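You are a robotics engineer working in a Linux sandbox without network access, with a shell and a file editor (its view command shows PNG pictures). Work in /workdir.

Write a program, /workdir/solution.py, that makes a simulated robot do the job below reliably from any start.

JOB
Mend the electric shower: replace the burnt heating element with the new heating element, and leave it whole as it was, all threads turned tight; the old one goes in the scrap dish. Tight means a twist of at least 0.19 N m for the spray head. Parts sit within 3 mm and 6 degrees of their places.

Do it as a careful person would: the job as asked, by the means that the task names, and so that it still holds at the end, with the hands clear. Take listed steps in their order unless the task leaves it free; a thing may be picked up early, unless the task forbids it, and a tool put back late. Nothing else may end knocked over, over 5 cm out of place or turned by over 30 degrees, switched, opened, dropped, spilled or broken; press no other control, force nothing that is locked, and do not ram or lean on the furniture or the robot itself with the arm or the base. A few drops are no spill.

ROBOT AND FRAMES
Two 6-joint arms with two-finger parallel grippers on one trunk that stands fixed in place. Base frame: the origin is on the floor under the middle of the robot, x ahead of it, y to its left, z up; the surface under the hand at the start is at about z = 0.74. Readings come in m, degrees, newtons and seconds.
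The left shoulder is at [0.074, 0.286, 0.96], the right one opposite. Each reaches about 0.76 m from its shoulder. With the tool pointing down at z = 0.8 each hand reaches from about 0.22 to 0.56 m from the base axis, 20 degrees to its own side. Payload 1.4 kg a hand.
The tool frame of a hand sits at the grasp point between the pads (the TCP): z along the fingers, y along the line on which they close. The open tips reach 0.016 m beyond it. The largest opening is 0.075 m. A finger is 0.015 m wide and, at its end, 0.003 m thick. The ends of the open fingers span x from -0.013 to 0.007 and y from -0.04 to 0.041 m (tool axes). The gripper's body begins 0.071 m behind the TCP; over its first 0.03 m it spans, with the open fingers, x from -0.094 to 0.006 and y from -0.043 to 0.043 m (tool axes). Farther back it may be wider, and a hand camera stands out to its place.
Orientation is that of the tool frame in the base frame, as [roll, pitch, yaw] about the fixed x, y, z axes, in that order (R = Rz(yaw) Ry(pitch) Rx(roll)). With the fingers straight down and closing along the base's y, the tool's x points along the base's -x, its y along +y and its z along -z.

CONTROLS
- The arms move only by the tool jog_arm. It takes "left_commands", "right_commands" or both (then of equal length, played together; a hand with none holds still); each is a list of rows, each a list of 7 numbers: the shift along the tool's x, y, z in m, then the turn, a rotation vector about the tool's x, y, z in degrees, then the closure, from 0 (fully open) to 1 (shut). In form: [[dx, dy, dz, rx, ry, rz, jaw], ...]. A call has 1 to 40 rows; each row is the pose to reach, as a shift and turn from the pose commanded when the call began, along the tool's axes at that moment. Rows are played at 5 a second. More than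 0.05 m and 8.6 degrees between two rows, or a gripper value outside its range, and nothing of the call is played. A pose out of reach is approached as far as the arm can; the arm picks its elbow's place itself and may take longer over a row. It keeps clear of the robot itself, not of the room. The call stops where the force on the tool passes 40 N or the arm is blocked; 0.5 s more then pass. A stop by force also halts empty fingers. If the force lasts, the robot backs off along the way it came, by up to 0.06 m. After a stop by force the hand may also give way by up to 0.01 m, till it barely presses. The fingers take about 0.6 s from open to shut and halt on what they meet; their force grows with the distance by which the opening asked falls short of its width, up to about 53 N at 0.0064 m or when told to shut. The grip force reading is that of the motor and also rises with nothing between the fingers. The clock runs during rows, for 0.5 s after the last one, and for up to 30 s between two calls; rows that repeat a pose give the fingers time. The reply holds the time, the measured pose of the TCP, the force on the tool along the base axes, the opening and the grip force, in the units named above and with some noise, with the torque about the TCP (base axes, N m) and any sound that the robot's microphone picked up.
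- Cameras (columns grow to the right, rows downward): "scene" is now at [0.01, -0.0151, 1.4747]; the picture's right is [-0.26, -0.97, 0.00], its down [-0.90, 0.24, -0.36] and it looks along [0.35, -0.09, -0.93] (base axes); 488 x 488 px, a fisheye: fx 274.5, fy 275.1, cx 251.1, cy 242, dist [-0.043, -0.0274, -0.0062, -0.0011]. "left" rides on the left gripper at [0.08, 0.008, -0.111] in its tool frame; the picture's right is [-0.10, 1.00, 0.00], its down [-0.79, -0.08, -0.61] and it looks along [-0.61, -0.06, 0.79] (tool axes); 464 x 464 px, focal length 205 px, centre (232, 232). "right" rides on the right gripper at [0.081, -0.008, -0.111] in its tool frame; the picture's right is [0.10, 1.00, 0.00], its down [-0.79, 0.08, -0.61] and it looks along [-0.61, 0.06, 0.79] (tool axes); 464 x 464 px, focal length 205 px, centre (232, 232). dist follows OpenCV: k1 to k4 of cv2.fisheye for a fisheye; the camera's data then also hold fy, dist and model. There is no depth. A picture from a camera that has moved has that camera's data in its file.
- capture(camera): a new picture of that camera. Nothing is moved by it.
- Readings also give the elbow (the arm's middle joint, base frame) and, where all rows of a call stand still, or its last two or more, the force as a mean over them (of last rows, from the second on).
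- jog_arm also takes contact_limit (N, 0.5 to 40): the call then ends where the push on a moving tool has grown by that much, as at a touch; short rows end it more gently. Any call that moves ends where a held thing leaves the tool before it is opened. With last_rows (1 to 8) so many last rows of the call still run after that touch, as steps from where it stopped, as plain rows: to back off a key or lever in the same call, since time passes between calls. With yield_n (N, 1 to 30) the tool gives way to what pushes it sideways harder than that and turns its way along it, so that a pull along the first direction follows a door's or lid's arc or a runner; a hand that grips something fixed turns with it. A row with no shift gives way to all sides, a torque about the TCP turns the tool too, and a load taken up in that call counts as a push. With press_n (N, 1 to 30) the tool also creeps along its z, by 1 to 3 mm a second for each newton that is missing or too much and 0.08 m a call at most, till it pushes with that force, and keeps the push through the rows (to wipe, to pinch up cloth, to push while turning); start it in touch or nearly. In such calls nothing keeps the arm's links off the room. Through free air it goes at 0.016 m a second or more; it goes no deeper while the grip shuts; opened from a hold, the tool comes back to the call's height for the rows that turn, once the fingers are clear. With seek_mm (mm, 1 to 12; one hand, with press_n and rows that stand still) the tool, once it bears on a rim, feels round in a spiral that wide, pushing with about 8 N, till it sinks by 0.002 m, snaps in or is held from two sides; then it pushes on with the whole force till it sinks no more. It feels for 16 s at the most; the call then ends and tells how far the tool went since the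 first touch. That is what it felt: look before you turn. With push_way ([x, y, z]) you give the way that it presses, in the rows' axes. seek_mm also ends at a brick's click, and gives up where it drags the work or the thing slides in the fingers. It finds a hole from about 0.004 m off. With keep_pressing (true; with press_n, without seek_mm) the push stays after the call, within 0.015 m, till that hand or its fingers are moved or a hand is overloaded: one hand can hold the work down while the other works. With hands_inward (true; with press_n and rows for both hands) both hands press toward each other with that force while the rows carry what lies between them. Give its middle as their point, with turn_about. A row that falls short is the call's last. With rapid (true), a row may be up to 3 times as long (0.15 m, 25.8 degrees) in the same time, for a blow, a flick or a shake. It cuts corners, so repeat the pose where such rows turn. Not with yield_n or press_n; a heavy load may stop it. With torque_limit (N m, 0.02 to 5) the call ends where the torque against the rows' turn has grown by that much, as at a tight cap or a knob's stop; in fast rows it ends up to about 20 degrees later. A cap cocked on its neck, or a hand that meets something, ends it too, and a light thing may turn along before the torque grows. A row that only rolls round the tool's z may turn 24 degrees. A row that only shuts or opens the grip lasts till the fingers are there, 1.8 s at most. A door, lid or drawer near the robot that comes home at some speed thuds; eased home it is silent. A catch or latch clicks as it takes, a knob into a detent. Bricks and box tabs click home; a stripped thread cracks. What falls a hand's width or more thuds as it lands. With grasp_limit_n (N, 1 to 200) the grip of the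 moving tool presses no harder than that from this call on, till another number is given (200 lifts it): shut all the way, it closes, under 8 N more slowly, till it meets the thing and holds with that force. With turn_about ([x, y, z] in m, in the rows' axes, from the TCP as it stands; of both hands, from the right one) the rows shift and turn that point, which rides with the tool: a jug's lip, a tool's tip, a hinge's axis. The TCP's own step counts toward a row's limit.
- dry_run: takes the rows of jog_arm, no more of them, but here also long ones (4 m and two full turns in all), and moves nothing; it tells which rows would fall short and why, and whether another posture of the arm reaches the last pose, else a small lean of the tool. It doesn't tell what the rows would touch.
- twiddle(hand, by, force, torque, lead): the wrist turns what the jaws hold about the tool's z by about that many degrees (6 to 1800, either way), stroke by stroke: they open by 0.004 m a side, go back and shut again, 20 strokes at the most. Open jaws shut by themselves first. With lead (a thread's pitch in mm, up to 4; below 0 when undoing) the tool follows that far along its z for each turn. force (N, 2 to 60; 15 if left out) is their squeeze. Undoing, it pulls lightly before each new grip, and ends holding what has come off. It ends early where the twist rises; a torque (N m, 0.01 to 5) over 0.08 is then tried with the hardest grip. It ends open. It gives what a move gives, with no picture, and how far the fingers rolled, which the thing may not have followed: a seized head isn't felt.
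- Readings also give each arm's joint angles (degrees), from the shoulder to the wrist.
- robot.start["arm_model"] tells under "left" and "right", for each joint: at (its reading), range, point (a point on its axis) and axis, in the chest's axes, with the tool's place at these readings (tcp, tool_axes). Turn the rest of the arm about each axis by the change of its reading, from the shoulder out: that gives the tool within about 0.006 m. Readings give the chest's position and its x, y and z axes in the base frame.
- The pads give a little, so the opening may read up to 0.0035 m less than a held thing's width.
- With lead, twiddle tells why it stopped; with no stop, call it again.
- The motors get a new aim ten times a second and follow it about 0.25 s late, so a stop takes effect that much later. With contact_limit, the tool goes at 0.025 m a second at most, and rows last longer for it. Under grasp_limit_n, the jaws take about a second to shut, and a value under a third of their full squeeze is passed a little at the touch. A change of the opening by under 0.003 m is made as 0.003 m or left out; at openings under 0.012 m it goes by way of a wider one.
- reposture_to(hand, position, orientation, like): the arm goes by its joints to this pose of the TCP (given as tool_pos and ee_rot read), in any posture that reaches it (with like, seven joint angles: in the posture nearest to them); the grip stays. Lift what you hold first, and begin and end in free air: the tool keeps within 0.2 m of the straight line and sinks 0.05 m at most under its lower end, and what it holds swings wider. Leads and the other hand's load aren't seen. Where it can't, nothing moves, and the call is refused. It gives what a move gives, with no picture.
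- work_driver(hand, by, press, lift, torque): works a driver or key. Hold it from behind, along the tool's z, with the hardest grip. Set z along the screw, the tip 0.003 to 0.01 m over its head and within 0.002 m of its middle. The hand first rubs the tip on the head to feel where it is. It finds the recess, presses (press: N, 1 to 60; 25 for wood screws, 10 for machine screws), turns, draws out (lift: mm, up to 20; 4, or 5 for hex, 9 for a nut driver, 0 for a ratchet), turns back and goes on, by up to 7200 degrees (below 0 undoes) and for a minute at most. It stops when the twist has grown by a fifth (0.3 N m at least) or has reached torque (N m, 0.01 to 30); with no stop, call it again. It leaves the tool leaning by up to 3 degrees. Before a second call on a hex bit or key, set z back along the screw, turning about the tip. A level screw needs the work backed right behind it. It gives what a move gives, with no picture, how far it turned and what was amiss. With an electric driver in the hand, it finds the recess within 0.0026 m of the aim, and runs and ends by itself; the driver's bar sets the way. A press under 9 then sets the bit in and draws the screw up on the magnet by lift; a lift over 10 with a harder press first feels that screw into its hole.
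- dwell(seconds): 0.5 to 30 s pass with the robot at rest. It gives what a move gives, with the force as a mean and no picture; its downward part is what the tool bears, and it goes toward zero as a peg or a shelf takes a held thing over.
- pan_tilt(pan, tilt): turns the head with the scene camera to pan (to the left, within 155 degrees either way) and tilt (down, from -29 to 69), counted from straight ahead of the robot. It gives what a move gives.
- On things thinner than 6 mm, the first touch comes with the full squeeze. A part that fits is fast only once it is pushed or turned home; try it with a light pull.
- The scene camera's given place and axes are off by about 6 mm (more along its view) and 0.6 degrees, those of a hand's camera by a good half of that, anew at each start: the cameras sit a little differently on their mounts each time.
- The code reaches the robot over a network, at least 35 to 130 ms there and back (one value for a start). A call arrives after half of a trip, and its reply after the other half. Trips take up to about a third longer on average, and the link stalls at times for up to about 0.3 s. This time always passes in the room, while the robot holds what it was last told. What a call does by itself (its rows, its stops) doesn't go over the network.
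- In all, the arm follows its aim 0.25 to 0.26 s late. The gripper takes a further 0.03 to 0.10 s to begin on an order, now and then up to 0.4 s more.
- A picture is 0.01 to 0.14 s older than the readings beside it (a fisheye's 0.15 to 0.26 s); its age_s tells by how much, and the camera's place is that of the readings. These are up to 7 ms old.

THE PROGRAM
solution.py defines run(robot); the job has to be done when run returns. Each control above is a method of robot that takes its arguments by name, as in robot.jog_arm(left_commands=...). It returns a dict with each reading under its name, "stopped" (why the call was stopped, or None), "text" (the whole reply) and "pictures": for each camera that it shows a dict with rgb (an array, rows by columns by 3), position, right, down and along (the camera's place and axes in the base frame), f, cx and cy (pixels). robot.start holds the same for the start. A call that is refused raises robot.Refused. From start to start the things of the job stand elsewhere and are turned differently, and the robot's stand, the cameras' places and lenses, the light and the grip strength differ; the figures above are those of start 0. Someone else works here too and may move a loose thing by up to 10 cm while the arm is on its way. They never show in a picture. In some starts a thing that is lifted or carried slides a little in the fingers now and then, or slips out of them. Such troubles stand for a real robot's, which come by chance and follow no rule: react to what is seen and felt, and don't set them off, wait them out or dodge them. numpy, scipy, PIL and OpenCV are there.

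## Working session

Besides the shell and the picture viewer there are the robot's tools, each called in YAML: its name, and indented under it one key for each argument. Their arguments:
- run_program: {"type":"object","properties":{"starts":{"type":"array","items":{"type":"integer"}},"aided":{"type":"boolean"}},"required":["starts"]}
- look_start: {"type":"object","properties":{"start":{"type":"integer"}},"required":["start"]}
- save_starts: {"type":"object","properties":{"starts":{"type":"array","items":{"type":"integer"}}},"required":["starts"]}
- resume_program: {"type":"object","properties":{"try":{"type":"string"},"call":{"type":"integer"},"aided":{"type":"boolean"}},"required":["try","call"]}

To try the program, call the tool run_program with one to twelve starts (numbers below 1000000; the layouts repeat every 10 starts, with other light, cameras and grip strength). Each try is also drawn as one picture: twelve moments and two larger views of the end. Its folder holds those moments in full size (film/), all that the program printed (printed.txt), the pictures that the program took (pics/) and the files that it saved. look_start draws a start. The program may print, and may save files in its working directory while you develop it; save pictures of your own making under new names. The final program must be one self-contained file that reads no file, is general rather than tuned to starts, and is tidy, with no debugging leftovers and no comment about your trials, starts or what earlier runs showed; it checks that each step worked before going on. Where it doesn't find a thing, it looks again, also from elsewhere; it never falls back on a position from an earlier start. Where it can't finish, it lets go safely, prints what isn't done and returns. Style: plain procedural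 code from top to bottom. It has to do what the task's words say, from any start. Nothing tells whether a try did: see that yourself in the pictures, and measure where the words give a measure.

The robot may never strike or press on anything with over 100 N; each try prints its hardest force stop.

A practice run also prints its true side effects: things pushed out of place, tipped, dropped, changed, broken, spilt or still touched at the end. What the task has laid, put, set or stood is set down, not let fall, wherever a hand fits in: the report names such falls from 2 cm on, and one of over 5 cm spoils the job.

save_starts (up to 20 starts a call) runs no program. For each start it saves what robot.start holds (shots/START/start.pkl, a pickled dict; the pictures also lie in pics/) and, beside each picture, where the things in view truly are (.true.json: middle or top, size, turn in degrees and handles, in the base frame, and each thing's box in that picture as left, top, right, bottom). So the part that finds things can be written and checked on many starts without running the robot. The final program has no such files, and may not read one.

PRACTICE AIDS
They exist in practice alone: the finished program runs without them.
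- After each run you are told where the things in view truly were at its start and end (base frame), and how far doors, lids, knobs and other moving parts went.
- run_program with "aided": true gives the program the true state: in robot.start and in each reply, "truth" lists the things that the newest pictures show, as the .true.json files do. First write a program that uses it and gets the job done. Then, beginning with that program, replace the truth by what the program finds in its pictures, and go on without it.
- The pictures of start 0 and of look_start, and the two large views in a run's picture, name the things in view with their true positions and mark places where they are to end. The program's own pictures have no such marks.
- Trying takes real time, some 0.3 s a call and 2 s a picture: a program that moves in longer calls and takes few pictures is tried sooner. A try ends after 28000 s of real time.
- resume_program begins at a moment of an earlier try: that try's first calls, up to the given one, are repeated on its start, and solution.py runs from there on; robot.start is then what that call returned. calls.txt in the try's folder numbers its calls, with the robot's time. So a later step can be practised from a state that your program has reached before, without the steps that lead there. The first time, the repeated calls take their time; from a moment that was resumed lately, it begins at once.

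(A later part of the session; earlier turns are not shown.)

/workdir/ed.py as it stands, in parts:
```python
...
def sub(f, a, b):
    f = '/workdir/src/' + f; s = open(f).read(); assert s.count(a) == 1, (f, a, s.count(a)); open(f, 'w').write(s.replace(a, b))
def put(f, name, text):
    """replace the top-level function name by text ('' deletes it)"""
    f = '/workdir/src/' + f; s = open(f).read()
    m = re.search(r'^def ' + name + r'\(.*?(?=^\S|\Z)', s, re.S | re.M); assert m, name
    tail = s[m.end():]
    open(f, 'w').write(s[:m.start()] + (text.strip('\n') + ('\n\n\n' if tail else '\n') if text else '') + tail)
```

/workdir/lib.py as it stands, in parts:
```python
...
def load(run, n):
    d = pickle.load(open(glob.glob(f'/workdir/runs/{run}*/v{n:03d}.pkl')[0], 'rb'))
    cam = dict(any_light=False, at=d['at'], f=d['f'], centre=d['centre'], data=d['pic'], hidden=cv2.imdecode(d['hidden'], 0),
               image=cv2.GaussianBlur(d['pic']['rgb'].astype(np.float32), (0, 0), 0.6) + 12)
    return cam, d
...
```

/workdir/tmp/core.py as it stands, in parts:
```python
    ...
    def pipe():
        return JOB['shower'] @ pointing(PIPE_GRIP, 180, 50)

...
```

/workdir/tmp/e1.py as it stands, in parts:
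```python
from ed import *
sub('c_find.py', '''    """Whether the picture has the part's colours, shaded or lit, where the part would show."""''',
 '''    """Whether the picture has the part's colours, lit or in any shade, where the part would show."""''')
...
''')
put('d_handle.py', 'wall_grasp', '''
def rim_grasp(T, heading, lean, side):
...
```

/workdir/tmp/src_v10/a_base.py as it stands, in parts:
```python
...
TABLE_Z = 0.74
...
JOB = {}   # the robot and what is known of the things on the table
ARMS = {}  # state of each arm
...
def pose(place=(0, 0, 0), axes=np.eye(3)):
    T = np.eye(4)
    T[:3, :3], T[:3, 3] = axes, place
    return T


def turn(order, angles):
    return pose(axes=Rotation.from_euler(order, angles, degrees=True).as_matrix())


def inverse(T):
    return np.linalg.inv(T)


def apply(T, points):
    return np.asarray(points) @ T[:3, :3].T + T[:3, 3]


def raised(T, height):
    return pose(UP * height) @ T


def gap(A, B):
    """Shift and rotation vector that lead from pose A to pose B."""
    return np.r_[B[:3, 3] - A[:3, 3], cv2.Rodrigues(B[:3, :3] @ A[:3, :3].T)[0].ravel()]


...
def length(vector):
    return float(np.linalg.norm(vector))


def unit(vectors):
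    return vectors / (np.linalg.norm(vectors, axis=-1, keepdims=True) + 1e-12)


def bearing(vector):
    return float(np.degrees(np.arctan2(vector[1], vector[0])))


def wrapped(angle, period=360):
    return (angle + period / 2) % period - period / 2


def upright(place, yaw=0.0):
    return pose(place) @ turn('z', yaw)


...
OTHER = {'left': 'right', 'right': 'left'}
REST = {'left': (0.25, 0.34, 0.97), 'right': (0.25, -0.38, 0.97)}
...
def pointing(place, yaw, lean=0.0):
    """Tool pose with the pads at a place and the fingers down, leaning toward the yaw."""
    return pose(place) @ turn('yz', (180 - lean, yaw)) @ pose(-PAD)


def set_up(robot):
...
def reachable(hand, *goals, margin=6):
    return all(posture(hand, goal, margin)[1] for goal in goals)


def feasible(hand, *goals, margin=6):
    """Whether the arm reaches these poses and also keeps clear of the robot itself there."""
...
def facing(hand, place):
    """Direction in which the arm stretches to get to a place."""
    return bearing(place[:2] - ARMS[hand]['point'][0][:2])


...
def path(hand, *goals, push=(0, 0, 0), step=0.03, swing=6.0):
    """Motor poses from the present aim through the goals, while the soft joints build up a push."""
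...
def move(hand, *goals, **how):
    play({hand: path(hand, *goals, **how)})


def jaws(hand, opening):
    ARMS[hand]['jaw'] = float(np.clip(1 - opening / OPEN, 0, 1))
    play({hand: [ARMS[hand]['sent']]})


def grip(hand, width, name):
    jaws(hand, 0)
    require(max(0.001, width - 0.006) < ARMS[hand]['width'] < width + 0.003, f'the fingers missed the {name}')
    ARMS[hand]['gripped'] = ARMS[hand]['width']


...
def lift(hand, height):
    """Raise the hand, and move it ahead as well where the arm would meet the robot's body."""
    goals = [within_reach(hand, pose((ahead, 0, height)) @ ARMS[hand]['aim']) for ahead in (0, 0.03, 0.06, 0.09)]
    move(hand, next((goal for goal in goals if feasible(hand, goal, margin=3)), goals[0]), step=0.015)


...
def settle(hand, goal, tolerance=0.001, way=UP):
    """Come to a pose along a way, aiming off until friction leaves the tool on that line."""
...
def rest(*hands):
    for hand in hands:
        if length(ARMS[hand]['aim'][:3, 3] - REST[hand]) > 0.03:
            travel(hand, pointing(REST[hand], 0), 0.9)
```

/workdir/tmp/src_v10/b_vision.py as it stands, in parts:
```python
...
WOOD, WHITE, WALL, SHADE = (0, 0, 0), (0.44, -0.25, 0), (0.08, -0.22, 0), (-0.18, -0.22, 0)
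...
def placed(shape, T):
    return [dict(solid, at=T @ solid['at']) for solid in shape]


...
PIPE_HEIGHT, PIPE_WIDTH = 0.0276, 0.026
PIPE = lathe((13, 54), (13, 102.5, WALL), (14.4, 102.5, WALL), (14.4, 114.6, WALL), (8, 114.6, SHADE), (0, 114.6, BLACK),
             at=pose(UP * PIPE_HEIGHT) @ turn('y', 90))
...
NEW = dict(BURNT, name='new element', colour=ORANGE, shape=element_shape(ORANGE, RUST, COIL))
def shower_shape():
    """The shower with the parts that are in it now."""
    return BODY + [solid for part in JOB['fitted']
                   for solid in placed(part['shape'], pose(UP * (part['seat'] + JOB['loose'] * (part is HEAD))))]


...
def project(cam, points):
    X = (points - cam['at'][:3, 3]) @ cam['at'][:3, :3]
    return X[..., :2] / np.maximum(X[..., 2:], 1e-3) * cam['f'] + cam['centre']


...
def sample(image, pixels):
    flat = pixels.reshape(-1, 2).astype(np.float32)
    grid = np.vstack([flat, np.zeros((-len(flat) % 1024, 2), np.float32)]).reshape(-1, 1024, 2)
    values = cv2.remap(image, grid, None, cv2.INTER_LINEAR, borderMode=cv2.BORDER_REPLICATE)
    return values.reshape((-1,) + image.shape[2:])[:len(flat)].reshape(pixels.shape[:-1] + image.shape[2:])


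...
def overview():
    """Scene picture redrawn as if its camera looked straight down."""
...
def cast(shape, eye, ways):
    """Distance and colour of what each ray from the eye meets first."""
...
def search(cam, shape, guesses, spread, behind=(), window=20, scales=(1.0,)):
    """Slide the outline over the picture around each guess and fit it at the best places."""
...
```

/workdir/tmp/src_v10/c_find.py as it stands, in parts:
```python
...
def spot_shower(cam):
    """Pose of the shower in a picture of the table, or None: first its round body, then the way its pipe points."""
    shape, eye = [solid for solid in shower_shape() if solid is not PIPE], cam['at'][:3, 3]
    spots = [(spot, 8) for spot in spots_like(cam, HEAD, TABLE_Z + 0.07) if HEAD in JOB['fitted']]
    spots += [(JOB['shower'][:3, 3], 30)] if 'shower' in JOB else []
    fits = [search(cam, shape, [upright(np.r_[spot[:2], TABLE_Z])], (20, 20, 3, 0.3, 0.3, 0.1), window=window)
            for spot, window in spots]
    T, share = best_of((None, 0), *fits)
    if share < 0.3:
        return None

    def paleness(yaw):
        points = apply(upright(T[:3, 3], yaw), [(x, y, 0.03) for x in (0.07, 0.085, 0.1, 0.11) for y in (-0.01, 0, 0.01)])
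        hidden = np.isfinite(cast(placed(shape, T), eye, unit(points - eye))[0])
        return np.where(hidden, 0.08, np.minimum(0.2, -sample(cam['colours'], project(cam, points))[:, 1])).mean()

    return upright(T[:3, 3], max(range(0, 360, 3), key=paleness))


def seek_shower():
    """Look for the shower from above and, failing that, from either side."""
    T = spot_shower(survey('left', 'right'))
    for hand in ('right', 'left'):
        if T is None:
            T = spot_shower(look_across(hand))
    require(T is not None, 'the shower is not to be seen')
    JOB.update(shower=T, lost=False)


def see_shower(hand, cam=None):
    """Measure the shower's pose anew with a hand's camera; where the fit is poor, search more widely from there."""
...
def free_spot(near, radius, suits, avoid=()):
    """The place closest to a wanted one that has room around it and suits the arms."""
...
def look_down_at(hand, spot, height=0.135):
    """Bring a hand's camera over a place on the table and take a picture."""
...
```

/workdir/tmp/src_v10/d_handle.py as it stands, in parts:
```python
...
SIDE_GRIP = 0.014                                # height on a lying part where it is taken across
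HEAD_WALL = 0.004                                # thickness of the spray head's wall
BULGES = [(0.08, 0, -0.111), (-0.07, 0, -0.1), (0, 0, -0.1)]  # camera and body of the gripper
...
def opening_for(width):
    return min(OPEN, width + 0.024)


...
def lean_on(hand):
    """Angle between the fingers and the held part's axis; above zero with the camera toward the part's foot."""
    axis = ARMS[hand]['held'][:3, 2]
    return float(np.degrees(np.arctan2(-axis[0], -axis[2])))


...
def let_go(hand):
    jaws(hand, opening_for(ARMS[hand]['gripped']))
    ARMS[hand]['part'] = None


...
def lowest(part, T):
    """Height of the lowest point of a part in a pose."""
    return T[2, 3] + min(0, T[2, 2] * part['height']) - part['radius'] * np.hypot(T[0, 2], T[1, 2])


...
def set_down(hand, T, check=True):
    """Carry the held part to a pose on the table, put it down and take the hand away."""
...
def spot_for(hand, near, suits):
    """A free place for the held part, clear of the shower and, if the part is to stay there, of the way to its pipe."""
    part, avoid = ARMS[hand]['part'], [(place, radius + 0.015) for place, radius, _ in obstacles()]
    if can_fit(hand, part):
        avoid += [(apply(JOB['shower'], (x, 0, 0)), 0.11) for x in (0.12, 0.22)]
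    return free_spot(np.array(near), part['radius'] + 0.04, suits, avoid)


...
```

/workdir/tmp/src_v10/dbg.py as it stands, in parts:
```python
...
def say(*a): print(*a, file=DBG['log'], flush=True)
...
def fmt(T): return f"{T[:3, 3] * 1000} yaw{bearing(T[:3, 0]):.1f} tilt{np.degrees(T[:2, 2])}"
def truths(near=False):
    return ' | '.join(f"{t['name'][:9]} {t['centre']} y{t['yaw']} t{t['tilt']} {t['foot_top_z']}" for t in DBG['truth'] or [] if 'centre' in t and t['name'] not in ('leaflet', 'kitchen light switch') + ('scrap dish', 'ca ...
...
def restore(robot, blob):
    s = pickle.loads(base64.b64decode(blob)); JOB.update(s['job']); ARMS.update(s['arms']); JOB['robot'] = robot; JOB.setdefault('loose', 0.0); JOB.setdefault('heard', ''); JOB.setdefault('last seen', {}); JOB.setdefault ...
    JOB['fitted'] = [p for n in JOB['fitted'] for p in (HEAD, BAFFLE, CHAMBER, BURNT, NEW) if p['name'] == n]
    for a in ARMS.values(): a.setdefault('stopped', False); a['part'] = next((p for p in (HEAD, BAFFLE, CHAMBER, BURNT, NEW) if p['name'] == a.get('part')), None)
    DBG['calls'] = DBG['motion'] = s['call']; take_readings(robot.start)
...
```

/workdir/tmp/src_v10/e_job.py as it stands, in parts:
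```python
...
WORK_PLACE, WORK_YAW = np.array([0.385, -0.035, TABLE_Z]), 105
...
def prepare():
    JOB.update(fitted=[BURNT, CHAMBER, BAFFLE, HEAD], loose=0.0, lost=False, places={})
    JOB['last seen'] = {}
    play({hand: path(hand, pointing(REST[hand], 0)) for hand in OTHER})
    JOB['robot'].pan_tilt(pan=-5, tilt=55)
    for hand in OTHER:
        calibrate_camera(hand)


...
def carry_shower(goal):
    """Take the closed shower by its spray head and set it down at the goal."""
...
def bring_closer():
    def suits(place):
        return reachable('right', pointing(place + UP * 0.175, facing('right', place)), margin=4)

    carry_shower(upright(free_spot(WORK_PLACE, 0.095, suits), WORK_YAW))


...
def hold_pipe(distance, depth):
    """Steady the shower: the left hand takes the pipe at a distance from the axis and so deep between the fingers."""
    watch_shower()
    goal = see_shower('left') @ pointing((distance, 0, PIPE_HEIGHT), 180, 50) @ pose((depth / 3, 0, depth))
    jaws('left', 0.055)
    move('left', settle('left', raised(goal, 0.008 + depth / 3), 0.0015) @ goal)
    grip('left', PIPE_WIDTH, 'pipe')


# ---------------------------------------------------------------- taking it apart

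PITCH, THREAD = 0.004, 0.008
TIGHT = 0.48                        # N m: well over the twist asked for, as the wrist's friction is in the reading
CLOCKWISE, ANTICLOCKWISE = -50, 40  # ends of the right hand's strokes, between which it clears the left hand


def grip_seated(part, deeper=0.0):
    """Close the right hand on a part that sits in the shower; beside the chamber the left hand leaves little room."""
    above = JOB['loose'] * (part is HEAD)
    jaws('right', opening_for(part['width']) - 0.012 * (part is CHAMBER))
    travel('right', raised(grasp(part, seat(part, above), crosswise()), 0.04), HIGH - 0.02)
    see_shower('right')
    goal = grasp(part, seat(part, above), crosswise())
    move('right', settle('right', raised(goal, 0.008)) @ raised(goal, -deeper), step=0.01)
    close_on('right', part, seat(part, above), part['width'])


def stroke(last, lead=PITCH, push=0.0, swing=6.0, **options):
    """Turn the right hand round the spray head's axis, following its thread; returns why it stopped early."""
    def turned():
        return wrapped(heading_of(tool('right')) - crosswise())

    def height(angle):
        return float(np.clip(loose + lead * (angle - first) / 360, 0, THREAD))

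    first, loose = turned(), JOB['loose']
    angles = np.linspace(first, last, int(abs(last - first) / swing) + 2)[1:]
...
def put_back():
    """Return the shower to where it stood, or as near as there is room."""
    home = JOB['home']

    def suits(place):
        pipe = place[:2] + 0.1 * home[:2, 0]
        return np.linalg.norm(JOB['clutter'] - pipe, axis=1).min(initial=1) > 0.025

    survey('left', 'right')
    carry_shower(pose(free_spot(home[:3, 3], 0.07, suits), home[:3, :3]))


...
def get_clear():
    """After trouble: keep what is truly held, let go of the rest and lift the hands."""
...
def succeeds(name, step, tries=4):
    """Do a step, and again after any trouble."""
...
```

View /workdir/tmp/m.png

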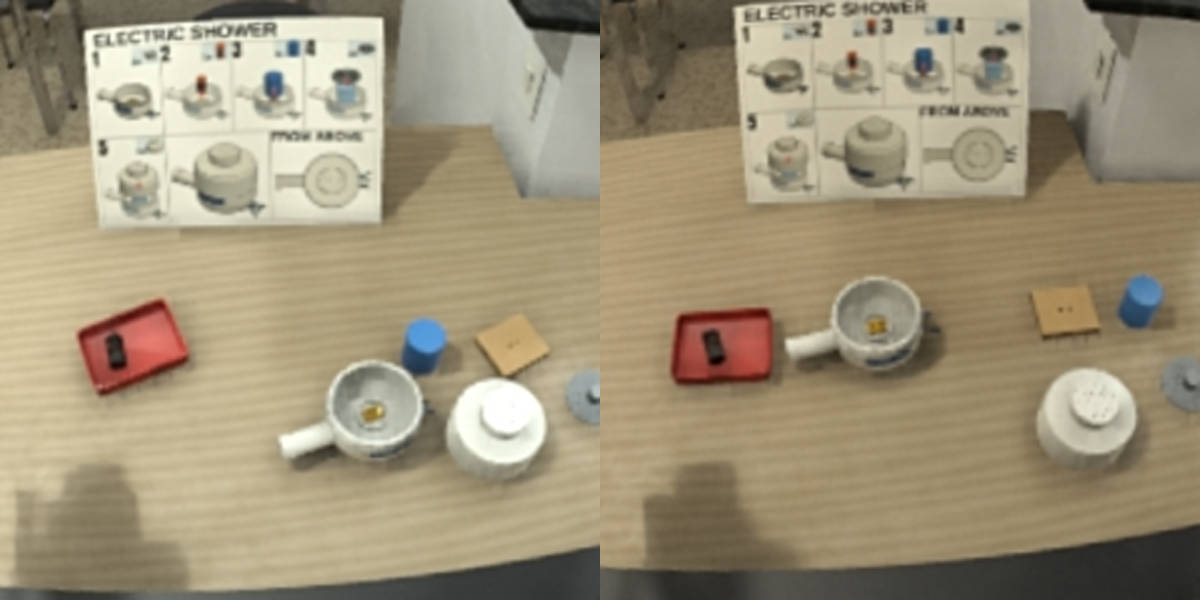

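```bash
cd /workdir && sed -n '/^== 7 /,/^== 8 /p' runs/073_start209/log.txt | cut -c1-200; cat > tmp/t6.py <<'EOF'
from lib import *
for run,ns in (('073_start209',range(20,31)),('073_start218',range(28,53))):
  for n in ns:
    cam,d=load(run,n)
    print(run,n,d['tag'],[t['centre'] for t in d['truth'] if t['name'].startswith('electric')])
EOF
python3 - < tmp/t6.py
```

```text
== 7 call 150 t=222.8 electric  [0.4, -0.019, 0.77] y-74.0 t0 [0.74, 0.8] | new heati [0.473, -0.317, 0.771] y-67.0 t0 [0.747, 0.796] | heating c [0.467, -0.192, 0.768] y-64.0 t0 [0.74, 0.796] | spray
  #151 t224 hold_pipe/watch_shower/jaws l n1 p[389.8 106.4 885.4] lag[-1.   2.   4.2][ 0.  -0.2  0.1] F[-0.7, -0.5, -0.6] T[0.04, 0.02, -0.02] w0.0751 
  #152 t225 hold_pipe/watch_shower/travel l n3 p[390.9 105.5 885.9] lag[0.1 1.1 4.7][-0.1 -0.5 -0. ] F[-0.8, 0.5, -0.6] T[0.01, 0.01, 0.0] w0.0751 
v24 pull_out/hold_pipe/see_shower share 0.63 [385.9 -39.5 738. ] yaw102.5 tilt[-0.1 -0. ]
  #154 t227 pull_out/hold_pipe/jaws l n1 p[390.2 105.8 885. ] lag[-0.6  1.4  3.8][ 0.  -0.3 -0.1] F[-0.1, -0.2, 0.3] T[-0.01, 0.04, 0.0] w0.0551 
  #155 t229 pull_out/hold_pipe/settle l n7 p[386.9  30.  782.1] lag[1.8 1.3 1.1][-0.2 -0.3 -0. ] F[1.2, -0.3, 1.1] T[0.01, 0.06, -0.02] w0.0551 
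  #156 t230 pull_out/hold_pipe/settle l n2 p[383.5  28.6 781.5] lag[-0.1  0.9  1.4][-0.1 -0.1 -0.2] F[-0.4, 1.2, 0.7] T[-0.01, -0.03, -0.02] w0.0551 
  #157 t230 pull_out/hold_pipe/settle l n2 p[384.2  28.2 781.1] lag[-0.6  0.4  1.4][ 0.1  0.1 -0.3] F[-1.4, 0.7, 1.9] T[0.02, 0.05, 0.0] w0.0551 
  #158 t231 pull_out/hold_pipe l n1 p[386.2  28.6 768.3] lag[0.9 0.6 0.8][-0.1  0.   0. ] F[0.7, 0.2, 0.6] T[0.08, 0.05, 0.04] w0.0551 
  #159 t233 hold_pipe/grip/jaws l n1 p[385.   27.9 768.5] lag[-0.3 -0.1  1. ][-0.2 -0.1 -0.2] F[1.1, 0.1, 1.2] T[-0.01, 0.08, 0.02] w0.0259 
  #160 t234 pull_out/grip_seated/jaws r n1 p[ 461.6 -184.1  829.9] lag[-1.9  0.7 -4.1][-0.1  0.5  0. ] F[0.4, -1.0, -1.3] T[0.0, 0.0, 0.01] w0.0483 
  #161 t236 pull_out/grip_seated/travel r n10 p[398.5 -16.7 867.4] lag[-1.3  3.   2.1][0.5 0.  0.2] F[1.3, 1.9, 0.5] T[0.0, 0.04, -0.01] w0.0483 
v25 pull_out/grip_seated/see_shower share 0.74 [386.2 -37.4 741.7] yaw95.9 tilt[-0.5 -0.3]
  #163 t238 pull_out/grip_seated/settle r n3 p[397.6 -14.9 839.7] lag[-2.2  2.1  2.7][0.5 0.1 0.3] F[0.6, 0.0, -0.1] T[-0.04, 0.0, 0.05] w0.0483 
  #164 t239 pull_out/grip_seated/settle r n2 p[399.5 -16.1 836.3] lag[-2.   2.7  1.5][0.7 0.1 0.3] F[-1.2, 0.2, 1.1] T[0.03, 0.04, 0.01] w0.0483 
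  #165 t240 pull_out/grip_seated r n2 p[401.7 -17.  817.3] lag[-0.4  2.1  2.4][0.3 0.1 0.2] F[2.3, 2.2, -0.6] T[-0.01, 0.07, -0.01] w0.0483 
  #166 t241 close_on/grip/jaws r n1 p[401.4 -16.8 816.9] lag[-0.7  2.3  2. ][0.2 0.1 0.2] F[-0.6, -2.0, 1.9] T[0.13, 0.02, 0.0] w0.0238 
  #168 t242 pull_out l n3 p[385.6  30.1 766.6] lag[ 22.5 -23.7  29.6][-5.9 -5.9 -2.3] F[-0.2, -1.7, 4.1] T[-0.2, 0.03, -0.07] w0.0259 
  #168 t242 pull_out r n3 p[402.5 -18.8 818.7] lag[ -8.1   6.2 -15.4][0.9 2.  0.4] F[0.3, 2.6, -3.5] T[0.12, 0.06, -0.03] w0.0238 
  #170 t243 pull_out l n2 p[384.8  30.8 765.3] lag[ 34.2 -36.4  41.8][-9.  -8.9 -3.4] F[1.2, -3.9, 6.6] T[-0.13, 0.05, 0.03] w0.0259 
  #170 t243 pull_out r n2 p[402.  -19.7 819.5] lag[-12.6   8.6 -24.2][0.8 3.  0.7] F[-1.0, 2.1, -8.9] T[0.01, -0.06, -0.04] w0.0238 
  #172 t244 pull_out l n2 p[383.6  31.5 764.2] lag[ 46.4 -49.5  53. ][-12.1 -11.5  -4.3] F[1.3, -6.4, 8.1] T[-0.26, 0.06, 0.03] w0.0259 
  #172 t244 pull_out r n2 p[402.  -20.6 820.1] lag[-16.4  11.1 -33.4][1.2 4.  1. ] F[-0.7, 4.4, -11.2] T[-0.11, -0.17, -0.02] w0.0238 
  #174 t245 pull_out l n2 p[380.9  32.2 762.3] lag[ 57.7 -62.9  62. ][-15.1 -14.1  -5. ] F[1.2, -6.8, 10.3] T[-0.21, -0.02, 0.0] w0.0259 
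  #174 t245 pull_out r n2 p[402.3 -21.2 822. ] lag[-19.6  14.1 -41.3][0.9 4.7 1.4] F[-1.1, 7.0, -14.1] T[-0.27, -0.14, 0.03] w0.0238 
  #176 t246 pull_out l n2 p[380.8  31.8 762. ] lag[ 72.4 -77.6  71.2][-18.4 -17.   -5.7] F[2.1, -5.9, 14.4] T[-0.24, 0.04, 0.03] w0.0259 
  #176 t246 pull_out r n2 p[402.8 -22.9 823.7] lag[-22.4  16.1 -49.4][0.7 5.8 1.6] F[-1.8, 5.1, -17.4] T[-0.36, -0.14, -0.01] w0.0238 
  #178 t247 pull_out l n2 p[379.4  36.6 756.7] lag[ 86.2 -87.2  73.9][-20.5 -19.2  -5.8] F[1.3, -6.9, 16.7] T[-0.15, -0.13, -0.08] w0.0259 heard: pop
  #178 t247 pull_out r n2 p[425.9 -31.  882.2] lag[-2.4 12.  -0.8][ 2.9 -0.3  0.2] F[0.4, 0.0, 1.1] T[0.11, 0.01, 0.01] w0.0238 heard: pop
  #179 t250 pull_out l n8 p[381.1  32.3 766.2] lag[-4.2  4.2 -9.4][1.  0.9 0.6] F[1.0, -0.7, -1.8] T[0.08, -0.01, 0.01] w0.0259 
  #179 t250 pull_out r n8 p[ 421.5 -155.9  884.9] lag[ 0.7  0.4 -1.8][-0.2  0.6 -0.1] F[1.1, 1.2, 0.0] T[0.0, -0.06, -0.02] w0.0238 
  #180 t250 pull_out/watch_shower/jaws l n1 p[382.   31.3 770.4] lag[-3.3  3.2 -5.2][0.6 0.7 0.4] F[-0.1, -0.2, -1.5] T[0.0, -0.02, 0.01] w0.0748 
  #181 t253 pull_out/watch_shower/travel l n8 p[387.2 102.6 882.8] lag[ 1.3 -0.4  1.1][ 0.2 -0.5 -0.2] F[-0.1, -0.4, 0.6] T[0.0, 0.01, 0.05] w0.0748 
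== 8 call 181 t=252.7 electric  [0.374, -0.099, 0.77] y-72.0 t0 [0.74, 0.8] | new heati [0.473, -0.317, 0.771] y-67.0 t0 [0.747, 0.796] | heating c [0.467, -0.192, 0.768] y-64.0 t0 [0.74, 0.796] | spr
073_start209 20 park/set_down/see_held [[0.402, -0.018, 0.77]]
073_start209 21 pull_out/hold_pipe/see_shower [[0.401, -0.018, 0.77]]
073_start209 22 pull_out/grip_seated/see_shower [[0.402, -0.018, 0.77]]
073_start209 23 park/set_down/see_held [[0.4, -0.019, 0.77]]
073_start209 24 pull_out/hold_pipe/see_shower [[0.4, -0.019, 0.77]]
073_start209 25 pull_out/grip_seated/see_shower [[0.402, -0.018, 0.77]]
073_start209 26 scrap/look_into_dish/see_held [[0.374, -0.099, 0.77]]
073_start209 27 scrap/lay/see_loose [[0.374, -0.099, 0.77]]
073_start209 28 lay/see_loose/improved [[0.374, -0.099, 0.77]]
073_start209 29 lay/see_loose/improved [[0.374, -0.099, 0.77]]
073_start209 30 locate/see_near/see_loose [[0.374, -0.099, 0.77]]
073_start218 28 locate/see_near/see_loose [[0.382, -0.01, 0.77]]
073_start218 29 see_near/see_loose/improved [[0.382, -0.01, 0.77]]
073_start218 30 see_near/see_loose/improved [[0.382, -0.01, 0.77]]
073_start218 31 fetch/pick_up/see_loose [[0.382, -0.01, 0.77]]
073_start218 32 pick_up/see_loose/improved [[0.382, -0.01, 0.77]]
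073_start218 33 pick_up/see_loose/improved [[0.382, -0.01, 0.77]]
073_start218 34 fetch/pick_up/see_held [[0.382, -0.01, 0.77]]
073_start218 35 turn_round/lay/see_loose [[0.382, -0.01, 0.77]]
073_start218 36 lay/see_loose/improved [[0.382, -0.01, 0.77]]
073_start218 37 lay/see_loose/improved [[0.382, -0.01, 0.77]]
073_start218 38 fetch/pick_up/see_loose [[0.463, 0.007, 0.77]]
073_start218 39 pick_up/see_loose/improved [[0.463, 0.007, 0.77]]
073_start218 40 pick_up/see_loose/improved [[0.463, 0.007, 0.77]]
073_start218 41 fetch/pick_up/see_held [[0.48, 0.011, 0.77]]
073_start218 42 fetch/hand_over/see_held [[0.48, 0.011, 0.77]]
073_start218 43 hand_over/see_in_depth/see_offered [[0.48, 0.011, 0.77]]
073_start218 44 hand_over/see_in_depth/see_offered [[0.48, 0.011, 0.77]]
073_start218 45 fetch/hand_over/see_held [[0.48, 0.011, 0.77]]
073_start218 46 fetch/hand_over/see_held [[0.48, 0.011, 0.77]]
073_start218 47 fit_part/measure_pins/see_held [[0.48, 0.011, 0.77]]
073_start218 48 fit_part/measure_pins/see_offered [[0.48, 0.011, 0.77]]
073_start218 49 pins [[0.48, 0.011, 0.77]]
073_start218 50 set_in/see_both/see_shower [[0.48, 0.011, 0.77]]
073_start218 51 set_in/see_both/see_shower [[0.48, 0.011, 0.77]]
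073_start218 52 seek_shower/spot_shower [[0.48, 0.011, 0.77]]
```

```bash
cd /workdir && cat > tmp/t7.py <<'EOF'
from lib import *
import re
res=[]
for f in sorted(glob.glob('runs/0[4-7]*/log.txt')):
    run=f.split('/')[1]
    for m in re.finditer(r'^v(\d+) \S*spot_shower share (0.[3-9]\d)',open(f).read(),re.M):
        try: cam,d=load(run,int(m[1]))
        except Exception: continue
        if 'dist' not in d['pic'] or not d['truth']: continue
        tr=[t for t in d['truth'] if t['name'].startswith('electric')]
        if not tr: continue
        class R:
            def capture(s,camera): return {'pictures':{camera:d['pic']}}
        JOB['robot']=R(); cam=overview(); T=d['T']; shape=d['shape']; eye=cam['at'][:3,3]
        def old(yaw):
            points = apply(upright(T[:3, 3], yaw), [(x, y, 0.03) for x in (0.07, 0.085, 0.1, 0.11) for y in (-0.01, 0, 0.01)])
            hidden = np.isfinite(cast(placed(shape, T), eye, unit(points - eye))[0])
            return np.where(hidden, 0.08, np.minimum(0.2, -sample(cam['colours'], project(cam, points))[:, 1])).mean()
        def pale(yaw, sides):
            points = apply(upright(T[:3, 3], yaw), [(x, y, 0.03) for x in (0.07, 0.085, 0.1, 0.11) for y in sides])
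            hidden = np.isfinite(cast(placed(shape, T), eye, unit(points - eye))[0])
            return np.where(hidden, 0.08, np.clip(0.25-np.abs(sample(cam['colours'], project(cam, points))[:, 1]-WHITE[1]),0,0.2)).mean()
        new=lambda yaw: pale(yaw,(-0.01,0,0.01))-0.5*pale(yaw,(-0.028,0.028))
        out=[]
        for g in (old,new):
            ys=np.arange(0,360,3); v=np.array([g(y) for y in ys]); e=wrapped(ys-tr[0]['yaw']-180)
            out+= [e[v.argmax()], v[abs(e)<15].max(), v[abs(e)>25].max()]
        res.append(out)
        if abs(out[0])>8 or abs(out[3])>8 or out[4]-out[5]<0.07 or int(m[1])>3: print(run,m[1],m[2],np.array(out)*[1,100,100,1,100,100])
res=np.array(res); print(len(res), np.median(abs(res),0)*[1,100,100,1,100,100])
EOF
python3 - < tmp/t7.py
```

```text
073_start204 96 0.66 [-1.  18.4  5.6 -1.  18.2  3.7]
073_start204 99 0.66 [-1.  18.4  5.5 -1.  18.1  3.7]
073_start209 42 0.37 [-150.    19.4   19.9    0.    18.8    8.1]
073_start218 52 0.33 [-1.  19.9  1.3 -1.  19.8  2.3]
44 [ 1.  19.1  6.8  1.  18.8  4.2]
```

```bash
cd /workdir && cat > tmp/e2.py <<'EOF'
from ed import *
sub('c_find.py', '''    def paleness(yaw):
        points = apply(upright(T[:3, 3], yaw), [(x, y, 0.03) for x in (0.07, 0.085, 0.1, 0.11) for y in (-0.01, 0, 0.01)])
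        hidden = np.isfinite(cast(placed(shape, T), eye, unit(points - eye))[0])
        return np.where(hidden, 0.08, np.minimum(0.2, -sample(cam['colours'], project(cam, points))[:, 1])).mean()

    return upright(T[:3, 3], max(range(0, 360, 3), key=paleness))
''', '''    def whiteness(yaw, sides):
        points = apply(upright(T[:3, 3], yaw), [(x, y, 0.03) for x in (0.07, 0.085, 0.1, 0.11) for y in sides])
        hidden = np.isfinite(cast(placed(shape, T), eye, unit(points - eye))[0])
        unlike = np.abs(sample(cam['colours'], project(cam, points))[:, 1] - WHITE[1])
        return np.where(hidden, 0.08, np.clip(0.25 - unlike, 0, 0.2)).mean()

    way = max(range(0, 360, 3), key=lambda yaw: 2 * whiteness(yaw, (-0.01, 0, 0.01)) - whiteness(yaw, (-0.028, 0.028)))
    return upright(T[:3, 3], way)
''')
EOF
python3 - < tmp/e2.py; ls runs/073_start209/pics | grep scene; cat runs/073_start209/pics/$(ls runs/073_start209/pics | grep scene.json | tail -1) | tr -d '\n ' | cut -c1-600; ls runs/073_start205/pics | grep scene.png
```

```text
000_scene.json
000_scene.png
012_scene.json
012_scene.png
214_scene.json
214_scene.png
231_scene.json
231_scene.png
268_scene.json
268_scene.png
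{"position":[0.0293,-0.0065,1.4909],"right":[-0.0868,-0.9962,0.0],"down":[-0.8152,0.071,-0.5748],"along":[0.5726,-0.0499,-0.8183],"f":274.5,"cx":251.1,"cy":242.0,"fy":275.1,"dist":[-0.043,-0.0274,-0.0062,-0.0011],"model":"fisheye","age_s":0.171}
000_scene.png
012_scene.png
208_scene.png
225_scene.png
319_scene.png
372_scene.png
445_scene.png
```

```bash
cd /workdir && head -16 runs/073_start205/calls.txt | cut -c1-100; grep -n scene runs/073_start205/calls.txt | cut -c1-80; grep '^== ' runs/073_start205/log.txt | cut -c1-70
```

```text
1 2.6 s jog_arm
2 3.8 s pan_tilt
3 4.8 s jog_arm
4 4.9 s capture
5 5.9 s jog_arm
6 6.0 s capture
7 7.2 s jog_arm
8 7.3 s capture
9 8.3 s jog_arm
10 8.4 s capture
11 8.5 s capture
12 12.5 s jog_arm
13 12.6 s capture
14 15.6 s jog_arm
15 15.7 s capture
16 19.2 s jog_arm
== 0 call 0 t=0.0 
== 1 call 9 t=8.3 electric  [0.493, -0.101, 0.77] y-110.0 t0 [0.74, 0.
== 2 call 18 t=21.6 electric  [0.493, -0.101, 0.77] y-110.0 t0 [0.74, 
== 3 call 30 t=37.8 electric  [0.384, -0.028, 0.77] y-76.0 t0 [0.74, 0
== 4 call 37 t=50.1 electric  [0.384, -0.028, 0.77] y-76.0 t0 [0.74, 0
== 5 call 100 t=169.6 electric  [0.386, -0.028, 0.77] y-76.0 t0 [0.74,
== 6 call 113 t=186.7 electric  [0.386, -0.028, 0.77] y-76.0 t0 [0.74,
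== 7 call 148 t=223.4 electric  [0.386, -0.027, 0.77] y-76.0 t0 [0.74,
== 8 call 175 t=250.9 electric  [0.382, -0.026, 0.77] y-76.0 t0 [0.74,
== 9 call 192 t=274.3 electric  [0.382, -0.026, 0.77] y-76.0 t0 [0.74,
== 10 call 232 t=327.0 electric  [0.378, -0.03, 0.77] y-76.0 t0 [0.74,
== 11 call 263 t=361.0 electric  [0.378, -0.03, 0.77] y-76.0 t0 [0.74,
== 11r2 call 280 t=377.6 electric  [0.378, -0.03, 0.77] y-76.0 t0 [0.7
== 12 call 307 t=405.5 electric  [0.378, -0.03, 0.77] y-76.0 t0 [0.74,
== 13 call 335 t=440.2 electric  [0.377, -0.03, 0.77] y-76.0 t0 [0.74,
== 14 call 399 t=550.8 electric  [0.377, -0.03, 0.77] y-77.0 t0 [0.74,
== 15 call 412 t=573.5 electric  [0.489, -0.103, 0.77] y-110.0 t0 [0.7
== end call 414 t=577.3 electric  [0.489, -0.103, 0.77] y-110.0 t0 [0.
```

```bash
cd /workdir && cat > tmp/t8.py <<'EOF'
from lib import *
import lib, re, json, os
from multiprocessing import Pool
def one(run):
    out=[]
    if not os.path.exists(f'{run}/state_9.pkl') or not os.path.exists(f'{run}/state_1.pkl'): return out
    st=pickle.load(open(f'{run}/state_9.pkl','rb')); S=st['job']['shower']
    pics=sorted(glob.glob(f'{run}/pics/*_scene.png'))
    if len(pics)<4: return out
    p=pics[3]; pic=json.load(open(p[:-3]+'json')); pic['rgb']=cv2.imread(p)[:,:,::-1]
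    class R:
        def capture(s,camera): return {'pictures':{camera:pic}}
    JOB['robot']=R(); cam=overview(); JOB.update(fitted=[],loose=0)
    rng=np.random.default_rng(1)
    shape=[s for s in shower_shape() if s is not PIPE]
    for k in range(3):
        a=rng.uniform(0,6.3); g=S[:3,3]+0.1*np.array([np.cos(a),np.sin(a),0])
        T,sh=search(cam, shape, [upright(np.r_[g[:2], TABLE_Z])], (20, 20, 3, 0.3, 0.3, 0.1), window=30)
        out+=[sh*100,length((T[:3,3]-S[:3,3])[:2])*1000]
    g=st['job']['places'].get('spray head',S)[:3,3]
    T,sh=search(cam, shape, [upright(np.r_[g[:2], TABLE_Z])], (20, 20, 3, 0.3, 0.3, 0.1), window=15)
    return out+[sh*100]
runs=sorted(glob.glob('runs/06[89]*')+glob.glob('runs/073*'))
with Pool(4) as P:
    for r,o in zip(runs,P.map(one,runs)): print(r,np.array(o).round())
EOF
cp tmp/t8.py t8.py; OMP_NUM_THREADS=1 python3 t8.py; rm t8.py
```

```text
runs/068_start77 [37.  0. 37.  0. 37.  0. 29.]
runs/068_start78 [44. 18. 44. 19. 44. 19. 33.]
runs/068_start79 [45.  4. 44.  5. 44.  5. 29.]
runs/068_start80 [37.  4. 36.  5. 36.  5. 27.]
runs/068_start81 [43.  7. 42.  8. 42.  8. 30.]
runs/068_start82 [38. 54. 38. 53. 38. 54. 23.]
runs/068_start83 [43. 13. 44. 13. 44. 13. 32.]
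runs/068_start84 [41.  6. 40.  7. 40.  7. 26.]
runs/068_start85 [41. 17. 41. 17. 42. 17. 31.]
runs/068_start86 [38. 25. 38. 24. 38. 24. 27.]
runs/068_start87 [40.  4. 40.  5. 40.  5. 29.]
runs/068_start88 [46. 14. 45. 15. 46. 15. 30.]
runs/069_start202 [42.  5. 42.  5. 42.  5. 30.]
runs/069_start75 [43.  3. 43.  4. 43.  4. 31.]
runs/069_start89 [40. 11. 40. 12. 40. 12. 30.]
runs/069_start90 [38.  1. 38.  1. 38.  1. 31.]
runs/069_start91 [35. 13. 35. 14. 35. 14. 27.]
runs/069_start92 [35.  8. 35.  7. 35.  7. 29.]
runs/069_start93 [44. 10. 44. 10. 44. 10. 31.]
runs/069_start94 [44.  5. 43.  6. 43.  6. 25.]
runs/069_start95 [40.  3. 40.  3. 40.  3. 31.]
runs/069_start96 [41. 15. 40. 14. 40. 14. 26.]
runs/069_start97 [43.  6. 42.  7. 42.  7. 29.]
runs/069_start98 [44. 22. 44. 22. 44. 22. 30.]
runs/073_start203 [37.  8. 36.  7. 37.  8. 28.]
runs/073_start204 [37. 10. 37. 10. 37. 10. 30.]
runs/073_start205 [33.  8. 33.  7. 33.  7. 29.]
runs/073_start206 [40. 10. 40.  9. 40.  9. 30.]
runs/073_start207 [35.  8. 34.  7. 34.  7. 30.]
runs/073_start208 [40. 10. 40. 11. 40. 11. 31.]
runs/073_start209 [37. 83. 37. 83. 11. 18. 29.]
runs/073_start210 [34.  6. 34.  5. 34.  5. 28.]
runs/073_start211 [43.  4. 42.  5. 43.  5. 27.]
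runs/073_start212 [33.  5. 32.  4. 33.  4. 24.]
runs/073_start218 [38. 19. 37. 20. 37. 19. 27.]
runs/073_start98 [42. 25. 42. 26. 42. 26. 31.]
```

```bash
cd /workdir && grep '^== ' runs/068_start82/log.txt | cut -c1-70; grep 'see_shower' runs/068_start82/log.txt | cut -c1-120 | head -20;  sed -n '/^== 7 /,/^== 8 /p' runs/068_start82/log.txt | cut -c1-180 | tail -12
```

```text
== 0 call 0 t=0.0 
== 1 call 9 t=9.1 electric  [0.514, -0.123, 0.77] y-72.0 t0 [0.74, 0.8
== 2 call 18 t=22.5 electric  [0.514, -0.123, 0.77] y-72.0 t0 [0.74, 0
== 3 call 29 t=36.9 electric  [0.367, -0.013, 0.77] y-73.0 t0 [0.74, 0
== 4 call 36 t=49.1 electric  [0.367, -0.013, 0.77] y-73.0 t0 [0.74, 0
== 5 call 95 t=163.1 electric  [0.372, -0.013, 0.77] y-72.0 t0 [0.74, 
== 6 call 112 t=184.2 electric  [0.371, -0.013, 0.77] y-72.0 t0 [0.74,
== 7 call 149 t=221.4 electric  [0.369, -0.01, 0.77] y-62.0 t0 [0.74, 
== 8 call 179 t=250.8 electric  [0.37, -0.011, 0.77] y-64.0 t0 [0.74, 
== 8r2 call 195 t=269.9 electric  [0.34, -0.044, 0.77] y-60.0 t0 [0.74
== 9 call 224 t=305.0 electric  [0.34, -0.044, 0.77] y-60.0 t0 [0.74, 
== 10 call 267 t=362.8 electric  [0.339, -0.045, 0.77] y-60.0 t0 [0.74
== 11 call 295 t=391.4 electric  [0.339, -0.046, 0.77] y-61.0 t0 [0.74
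== 12 call 321 t=419.3 electric  [0.338, -0.046, 0.77] y-61.0 t0 [0.74
== 13 call 348 t=451.0 electric  [0.339, -0.047, 0.77] y-61.0 t0 [0.74
== 14 call 411 t=560.8 electric  [0.34, -0.047, 0.77] y-62.0 t0 [0.74,
== 15 call 424 t=581.8 electric  [0.509, -0.125, 0.77] y-72.0 t0 [0.74
== end call 426 t=585.8 electric  [0.509, -0.125, 0.77] y-72.0 t0 [0.7
v8 bring_closer/carry_shower/see_shower share 0.65 [ 525.3 -153.   741.9] yaw106.0 tilt[-0.2  0.2]
v9 bring_closer/carry_shower/see_shower share 0.60 [380.4 -38.2 743.1] yaw105.4 tilt[-0.1 -0.2]
v10 bring_closer/carry_shower/see_shower share 0.60 [380.3 -38.2 743.1] yaw105.4 tilt[-0.1 -0.2]
v14 take_off_head/hold_pipe/see_shower share 0.56 [385.8 -36.1 737.6] yaw107.3 tilt[-1.   0.7]
v15 take_off_head/hold_pipe/see_shower share 0.56 [386.2 -37.  737.6] yaw107.4 tilt[-1.1  1. ]
v16 unscrew_head/grip_seated/see_shower share 0.67 [382.2 -37.7 742.7] yaw100.5 tilt[ 0.  -0.4]
v18 take_off_baffle/grip_seated/see_shower share 0.75 [384.9 -37.9 742.3] yaw105.7 tilt[ 0.4 -0.5]
v20 pull_out/hold_pipe/see_shower share 0.69 [390.4 -33.9 735.6] yaw107.7 tilt[-0.7 -0.3]
v21 pull_out/grip_seated/see_shower share 0.68 [387.5 -38.1 742. ] yaw100.5 tilt[-0.1 -0.7]
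v23 pull_out/hold_pipe/see_shower share 0.58 [389.9 -28.  734.9] yaw101.5 tilt[-0.6 -0.4]
v24 pull_out/hold_pipe/see_shower share 0.58 [390.  -28.2 734.9] yaw111.4 tilt[-0.6 -0.3]
v25 pull_out/grip_seated/see_shower share 0.77 [387.9 -35.6 742.5] yaw107.7 tilt[-0.1 -0.4]
v48 set_in/see_both/see_shower share 0.14 [371.5 -68.1 738.8] yaw105.0 tilt[ 4.  -1.8]
v49 set_in/see_both/see_shower share 0.71 [356.8 -66.6 741.9] yaw118.4 tilt[-0.8 -0.6]
v51 set_in/see_both/see_shower share 0.76 [356.4 -67.2 742.1] yaw118.3 tilt[-0.2 -0.4]
v53 set_in/see_both/see_shower share 0.75 [355.9 -67.5 741.3] yaw118.3 tilt[-0.1 -0.3]
v56 set_in/see_both/see_shower share 0.74 [355.8 -68.  740.9] yaw118.3 tilt[-0.1 -0.1]
v59 set_in/see_both/see_shower share 0.75 [354.4 -67.9 741.5] yaw118.2 tilt[-0.2 -0.2]
v61 fit_part/leave_seated/see_shower share 0.75 [355.2 -68.2 742.1] yaw117.8 tilt[-0.3 -0.3]
v66 set_in/see_both/see_shower share 0.73 [355.2 -68.3 741.6] yaw117.7 tilt[-0.1 -0.2]
  #170 t242 pull_out r n2 p[379.7 -29.6 811. ] lag[-20.8   6.5 -34.5][-0.2  4.8  0.9] F[-2.8, 5.8, -12.5] T[-0.41, -0.2, -0.01] w0.024 
  #172 t243 pull_out l n2 p[350.2  41.5 759.4] lag[ 70.8 -70.5  60.8][-16.5 -16.2  -3.8] F[2.6, -6.0, 11.7] T[-0.15, 0.03, 0.04] w0.0264 
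  #172 t243 pull_out r n2 p[380.7 -29.8 812.7] lag[-25.    9.1 -43.1][-0.3  5.7  1.4] F[1.6, 8.4, -15.5] T[-0.55, -0.06, -0.04] w0.024 
  #174 t244 pull_out l n2 p[350.5  41.3 759.6] lag[ 88.3 -86.4  69. ][-20.  -19.7  -4.3] F[3.0, -10.0, 13.7] T[-0.02, -0.02, 0.0] w0.0264 
  #174 t244 pull_out r n2 p[381.7 -30.8 814.3] lag[-28.9  11.2 -51.8][-0.5  6.7  1.6] F[-0.9, 9.5, -17.4] T[-0.64, -0.12, 0.05] w0.024 
  #176 t246 pull_out l n2 p[346.6  47.3 751.9] lag[102.1 -96.1  67.5][-21.7 -21.9  -4.2] F[1.0, -7.3, 17.9] T[-0.04, -0.34, -0.06] w0.0262 heard: pop
  #176 t246 pull_out r n2 p[417.8 -36.4 877.3] lag[2.5 8.8 0.7][ 2.5 -0.5 -0.6] F[-0.3, 0.0, -0.7] T[0.15, 0.04, -0.01] w0.024 heard: pop
  #177 t248 pull_out l n8 p[347.9  46.3 761.4] lag[ -6.7   7.5 -10.3][2.1 2.  0.4] F[0.4, 0.4, -0.4] T[0.11, -0.04, -0.01] w0.0262 
  #177 t248 pull_out r n8 p[ 421.7 -150.5  876. ] lag[ 0.2  0.2 -1.5][-0.7  0.2 -0.3] F[-0.6, -0.4, -0.4] T[0.01, -0.03, 0.01] w0.024 
  #178 t249 pull_out/watch_shower/jaws l n1 p[350.5  42.9 767.6] lag[-4.1  4.1 -4.1][1.1 1.1 0. ] F[0.2, 1.3, -0.7] T[0.03, 0.02, 0.02] w0.0749 
  #179 t251 pull_out/watch_shower/travel l n7 p[335.6  99.4 880.3] lag[ 0.5 -0.4  1.1][-0.1 -0.2  0.3] F[-0.7, -1.1, 0.1] T[0.01, -0.02, 0.04] w0.0749 
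== 8 call 179 t=250.8 electric  [0.37, -0.011, 0.77] y-64.0 t0 [0.74, 0.8] | new heati [0.494, -0.371, 0.771] y-103.0 t0 [0.747, 0.796] | heating c [0.44, -0.185, 0.768] y-72.0 t0 
```

```bash
cd /workdir && ls shots | head -3; cat > tmp/t9.py <<'EOF'
from lib import *
class R: start=pickle.load(open(sorted(glob.glob('shots/*/start.pkl'))[0],'rb'))
set_up(R())
W=upright(WORK_PLACE,WORK_YAW)
C=((180,50),(180,25),(0,-10),(0,5))
for a in [None]+list(range(0,360,45)):
    S=W if a is None else pose(apply(turn('z',a),(0.1,0,0)))@W
    print(a,{h:[int(reachable(h,*(raised(S@pointing((0.092,0,PIPE_HEIGHT),hd,ln),r) for r in (0,0.1)),margin=4)) for hd,ln in C] for h in OTHER})
EOF
python3 - < tmp/t9.py
```

```text
0
1
10
None {'left': [1, 1, 0, 0], 'right': [0, 0, 0, 1]}
0 {'left': [1, 1, 0, 0], 'right': [0, 0, 0, 0]}
45 {'left': [1, 1, 0, 0], 'right': [0, 0, 0, 0]}
90 {'left': [1, 1, 0, 0], 'right': [0, 0, 0, 0]}
135 {'left': [1, 1, 0, 0], 'right': [0, 0, 0, 1]}
180 {'left': [1, 1, 0, 0], 'right': [0, 0, 1, 1]}
225 {'left': [1, 1, 0, 0], 'right': [0, 0, 1, 1]}
270 {'left': [1, 1, 0, 0], 'right': [0, 0, 1, 1]}
315 {'left': [1, 1, 0, 0], 'right': [0, 0, 0, 1]}
```

```bash
cd /workdir && cat > tmp/e3.py <<'EOF'
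from ed import *
sub('c_find.py', "    if share < 0.3:\n", "    if share < 0.27:\n")
sub('e_job.py', '''    grip('left', PIPE_WIDTH, 'pipe')
''', '''    grip('left', PIPE_WIDTH, 'pipe')


def pinch_wall():
    """The right hand takes the open shower by its wall, across from the pipe."""
    shower = see_shower('right', look_down_at('right', JOB['shower'][:3, 3], 0.16))
    goal = shower @ pointing((-0.0514, 0, 0.054), -90, 20)
    jaws('right', opening_for(WALL_WIDTH))
    move('right', raised(goal, 0.06))
    move('right', settle('right', raised(goal, 0.018), 0.002) @ goal)
    grip('right', WALL_WIDTH, 'wall of the shower')


def slide_back():
    """Where the shower has been moved from its work place, a free hand slides it back there."""
    if length(gap(JOB['shower'], JOB['work'])[:2]) < 0.03:
        return
    hand = 'right' if ARMS['left']['part'] else 'left'
    rest(OTHER[hand])
    if hand == 'left':
        hold_pipe(0.084, 0)
    else:
        pinch_wall()
    now = upright(np.r_[JOB['shower'][:2, 3], TABLE_Z], bearing(JOB['shower'][:3, 0]))
    move(hand, JOB['work'] @ inverse(now) @ ARMS[hand]['aim'], step=0.008, swing=3)
    let_go(hand)
    lift(hand, 0.09)
    JOB['shower'] = JOB['work']
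    see_shower(hand)
''')
sub('e_job.py', '''    carry_shower(upright(free_spot(WORK_PLACE, 0.095, suits), WORK_YAW))
''', '''    goal = upright(free_spot(WORK_PLACE, 0.095, suits), WORK_YAW)
    carry_shower(goal)
    JOB['work'] = goal
''')
sub('e_job.py', '''    home = JOB['home']
''', '''    home, JOB['work'] = JOB['home'], None
''')
sub('e_job.py', "lost=False, places={})", "lost=False, work=None, places={})")
sub('e_job.py', '''                seek_shower()
            step()
''', '''                seek_shower()
            if 0 < again < tries - 1 and JOB['work'] is not None:
                slide_back()
            step()
''')
put('e_job.py', 'give_up', '''
def put_down(hand):
    """Stand or lay the held part on a free place, whichever its grip allows."""
    part, held, lean = ARMS[hand]['part'], ARMS[hand]['held'], wrapped(lean_on(hand) - 15, 90) + 15

    def lowered(place):
        T = pointing(place, facing(hand, place), np.clip(lean, -18, 45)) @ held
        return raised(T, TABLE_Z - lowest(part, T))

    def suits(place):
        return feasible(hand, *(raised(lowered(place), rise) @ inverse(held) for rise in (0.06, -0.01)))

    set_down(hand, lowered(spot_for(hand, (0.35, 0.6 * REST[hand][1]), suits)), check=False)


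def give_up():
    """Put down what the hands still hold and take them away."""
    get_clear()
    for hand in OTHER:
        if ARMS[hand]['part']:
            put_down(hand)
    rest('left', 'right')
''')
import re
for f in ('d_handle.py',):
    s=open('src/'+f).read().replace('HEAD_WALL','WALL_WIDTH'); open('src/'+f,'w').write(s)
sub('d_handle.py', "WALL_WIDTH = 0.004                                # thickness of the spray head's wall", "WALL_WIDTH = 0.004                               # of the spray head and of the shower's body")
sub('dbg.py', "JOB.setdefault('lost', False)", "JOB.setdefault('lost', False); JOB.setdefault('work', upright(WORK_PLACE, WORK_YAW))")
EOF
python3 - < tmp/e3.py; cat > tmp/x10.py <<'EOF'
def experiment():
    get_clear(); seek_shower(); say(fmt(JOB['shower'])); slide_back(); say('back', fmt(JOB['shower']), truths())
    succeeds('new', partial(fit_part, NEW))
EOF
python3 mk.py from=073_start209:9r2,073_start218:9r2 exp=tmp/x10.py
```

```text
resume 073_start209 call 233
resume 073_start218 call 251
```

resume_program:
  try: "073_start209"
  call: 233
  aided: true

```text
start 209: the program ran to its end; ended at 383 s after 46 calls; force stops 0; side effects: none; picture: runs/074_start209/film.png
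truly, at the start (base frame, m): electric shower middle [0.513, -0.078, 0.77], turned -102.0 degrees; new heating element middle [0.473, -0.317, 0.771], turned -67.0 degrees; spray head middle [0.509, -0.095, 0.822], turned -102.0 degrees; scrap dish top [0.505, 0.179, 0.744], turned -69.0 degrees; card holder middle [0.473, -0.317, 0.747], turned -67.0 degrees; scrap dish middle [0.505, 0.179, 0.752], turned -69.0 degrees
truly, at the end (base frame, m): electric shower middle [0.394, -0.021, 0.77], turned -75.0 degrees; new heating element middle [0.398, -0.039, 0.791], turned -78.0 degrees; heating chamber middle [0.467, -0.192, 0.768], turned -64.0 degrees; spray head middle [0.348, -0.263, 0.776], turned -7.0 degrees; burnt heating element middle [0.499, 0.199, 0.757], turned -78.0 degrees; scrap dish top [0.505, 0.179, 0.744], turned -68.0 degrees; scrap dish middle [0.505, 0.179, 0.752], turned -68.0 degrees; card holder middle [0.471, -0.318, 0.747], turned -67.0 degrees; leaflet middle [0.807, 0.032, 0.873], turned -93.0 degrees
truly, parts that move: kitchen light switch slides from 0 (shut) to 4 (open) mm: -0 at the start, -0 to -0 on the way, -0 at the end
The shower is mended.
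```

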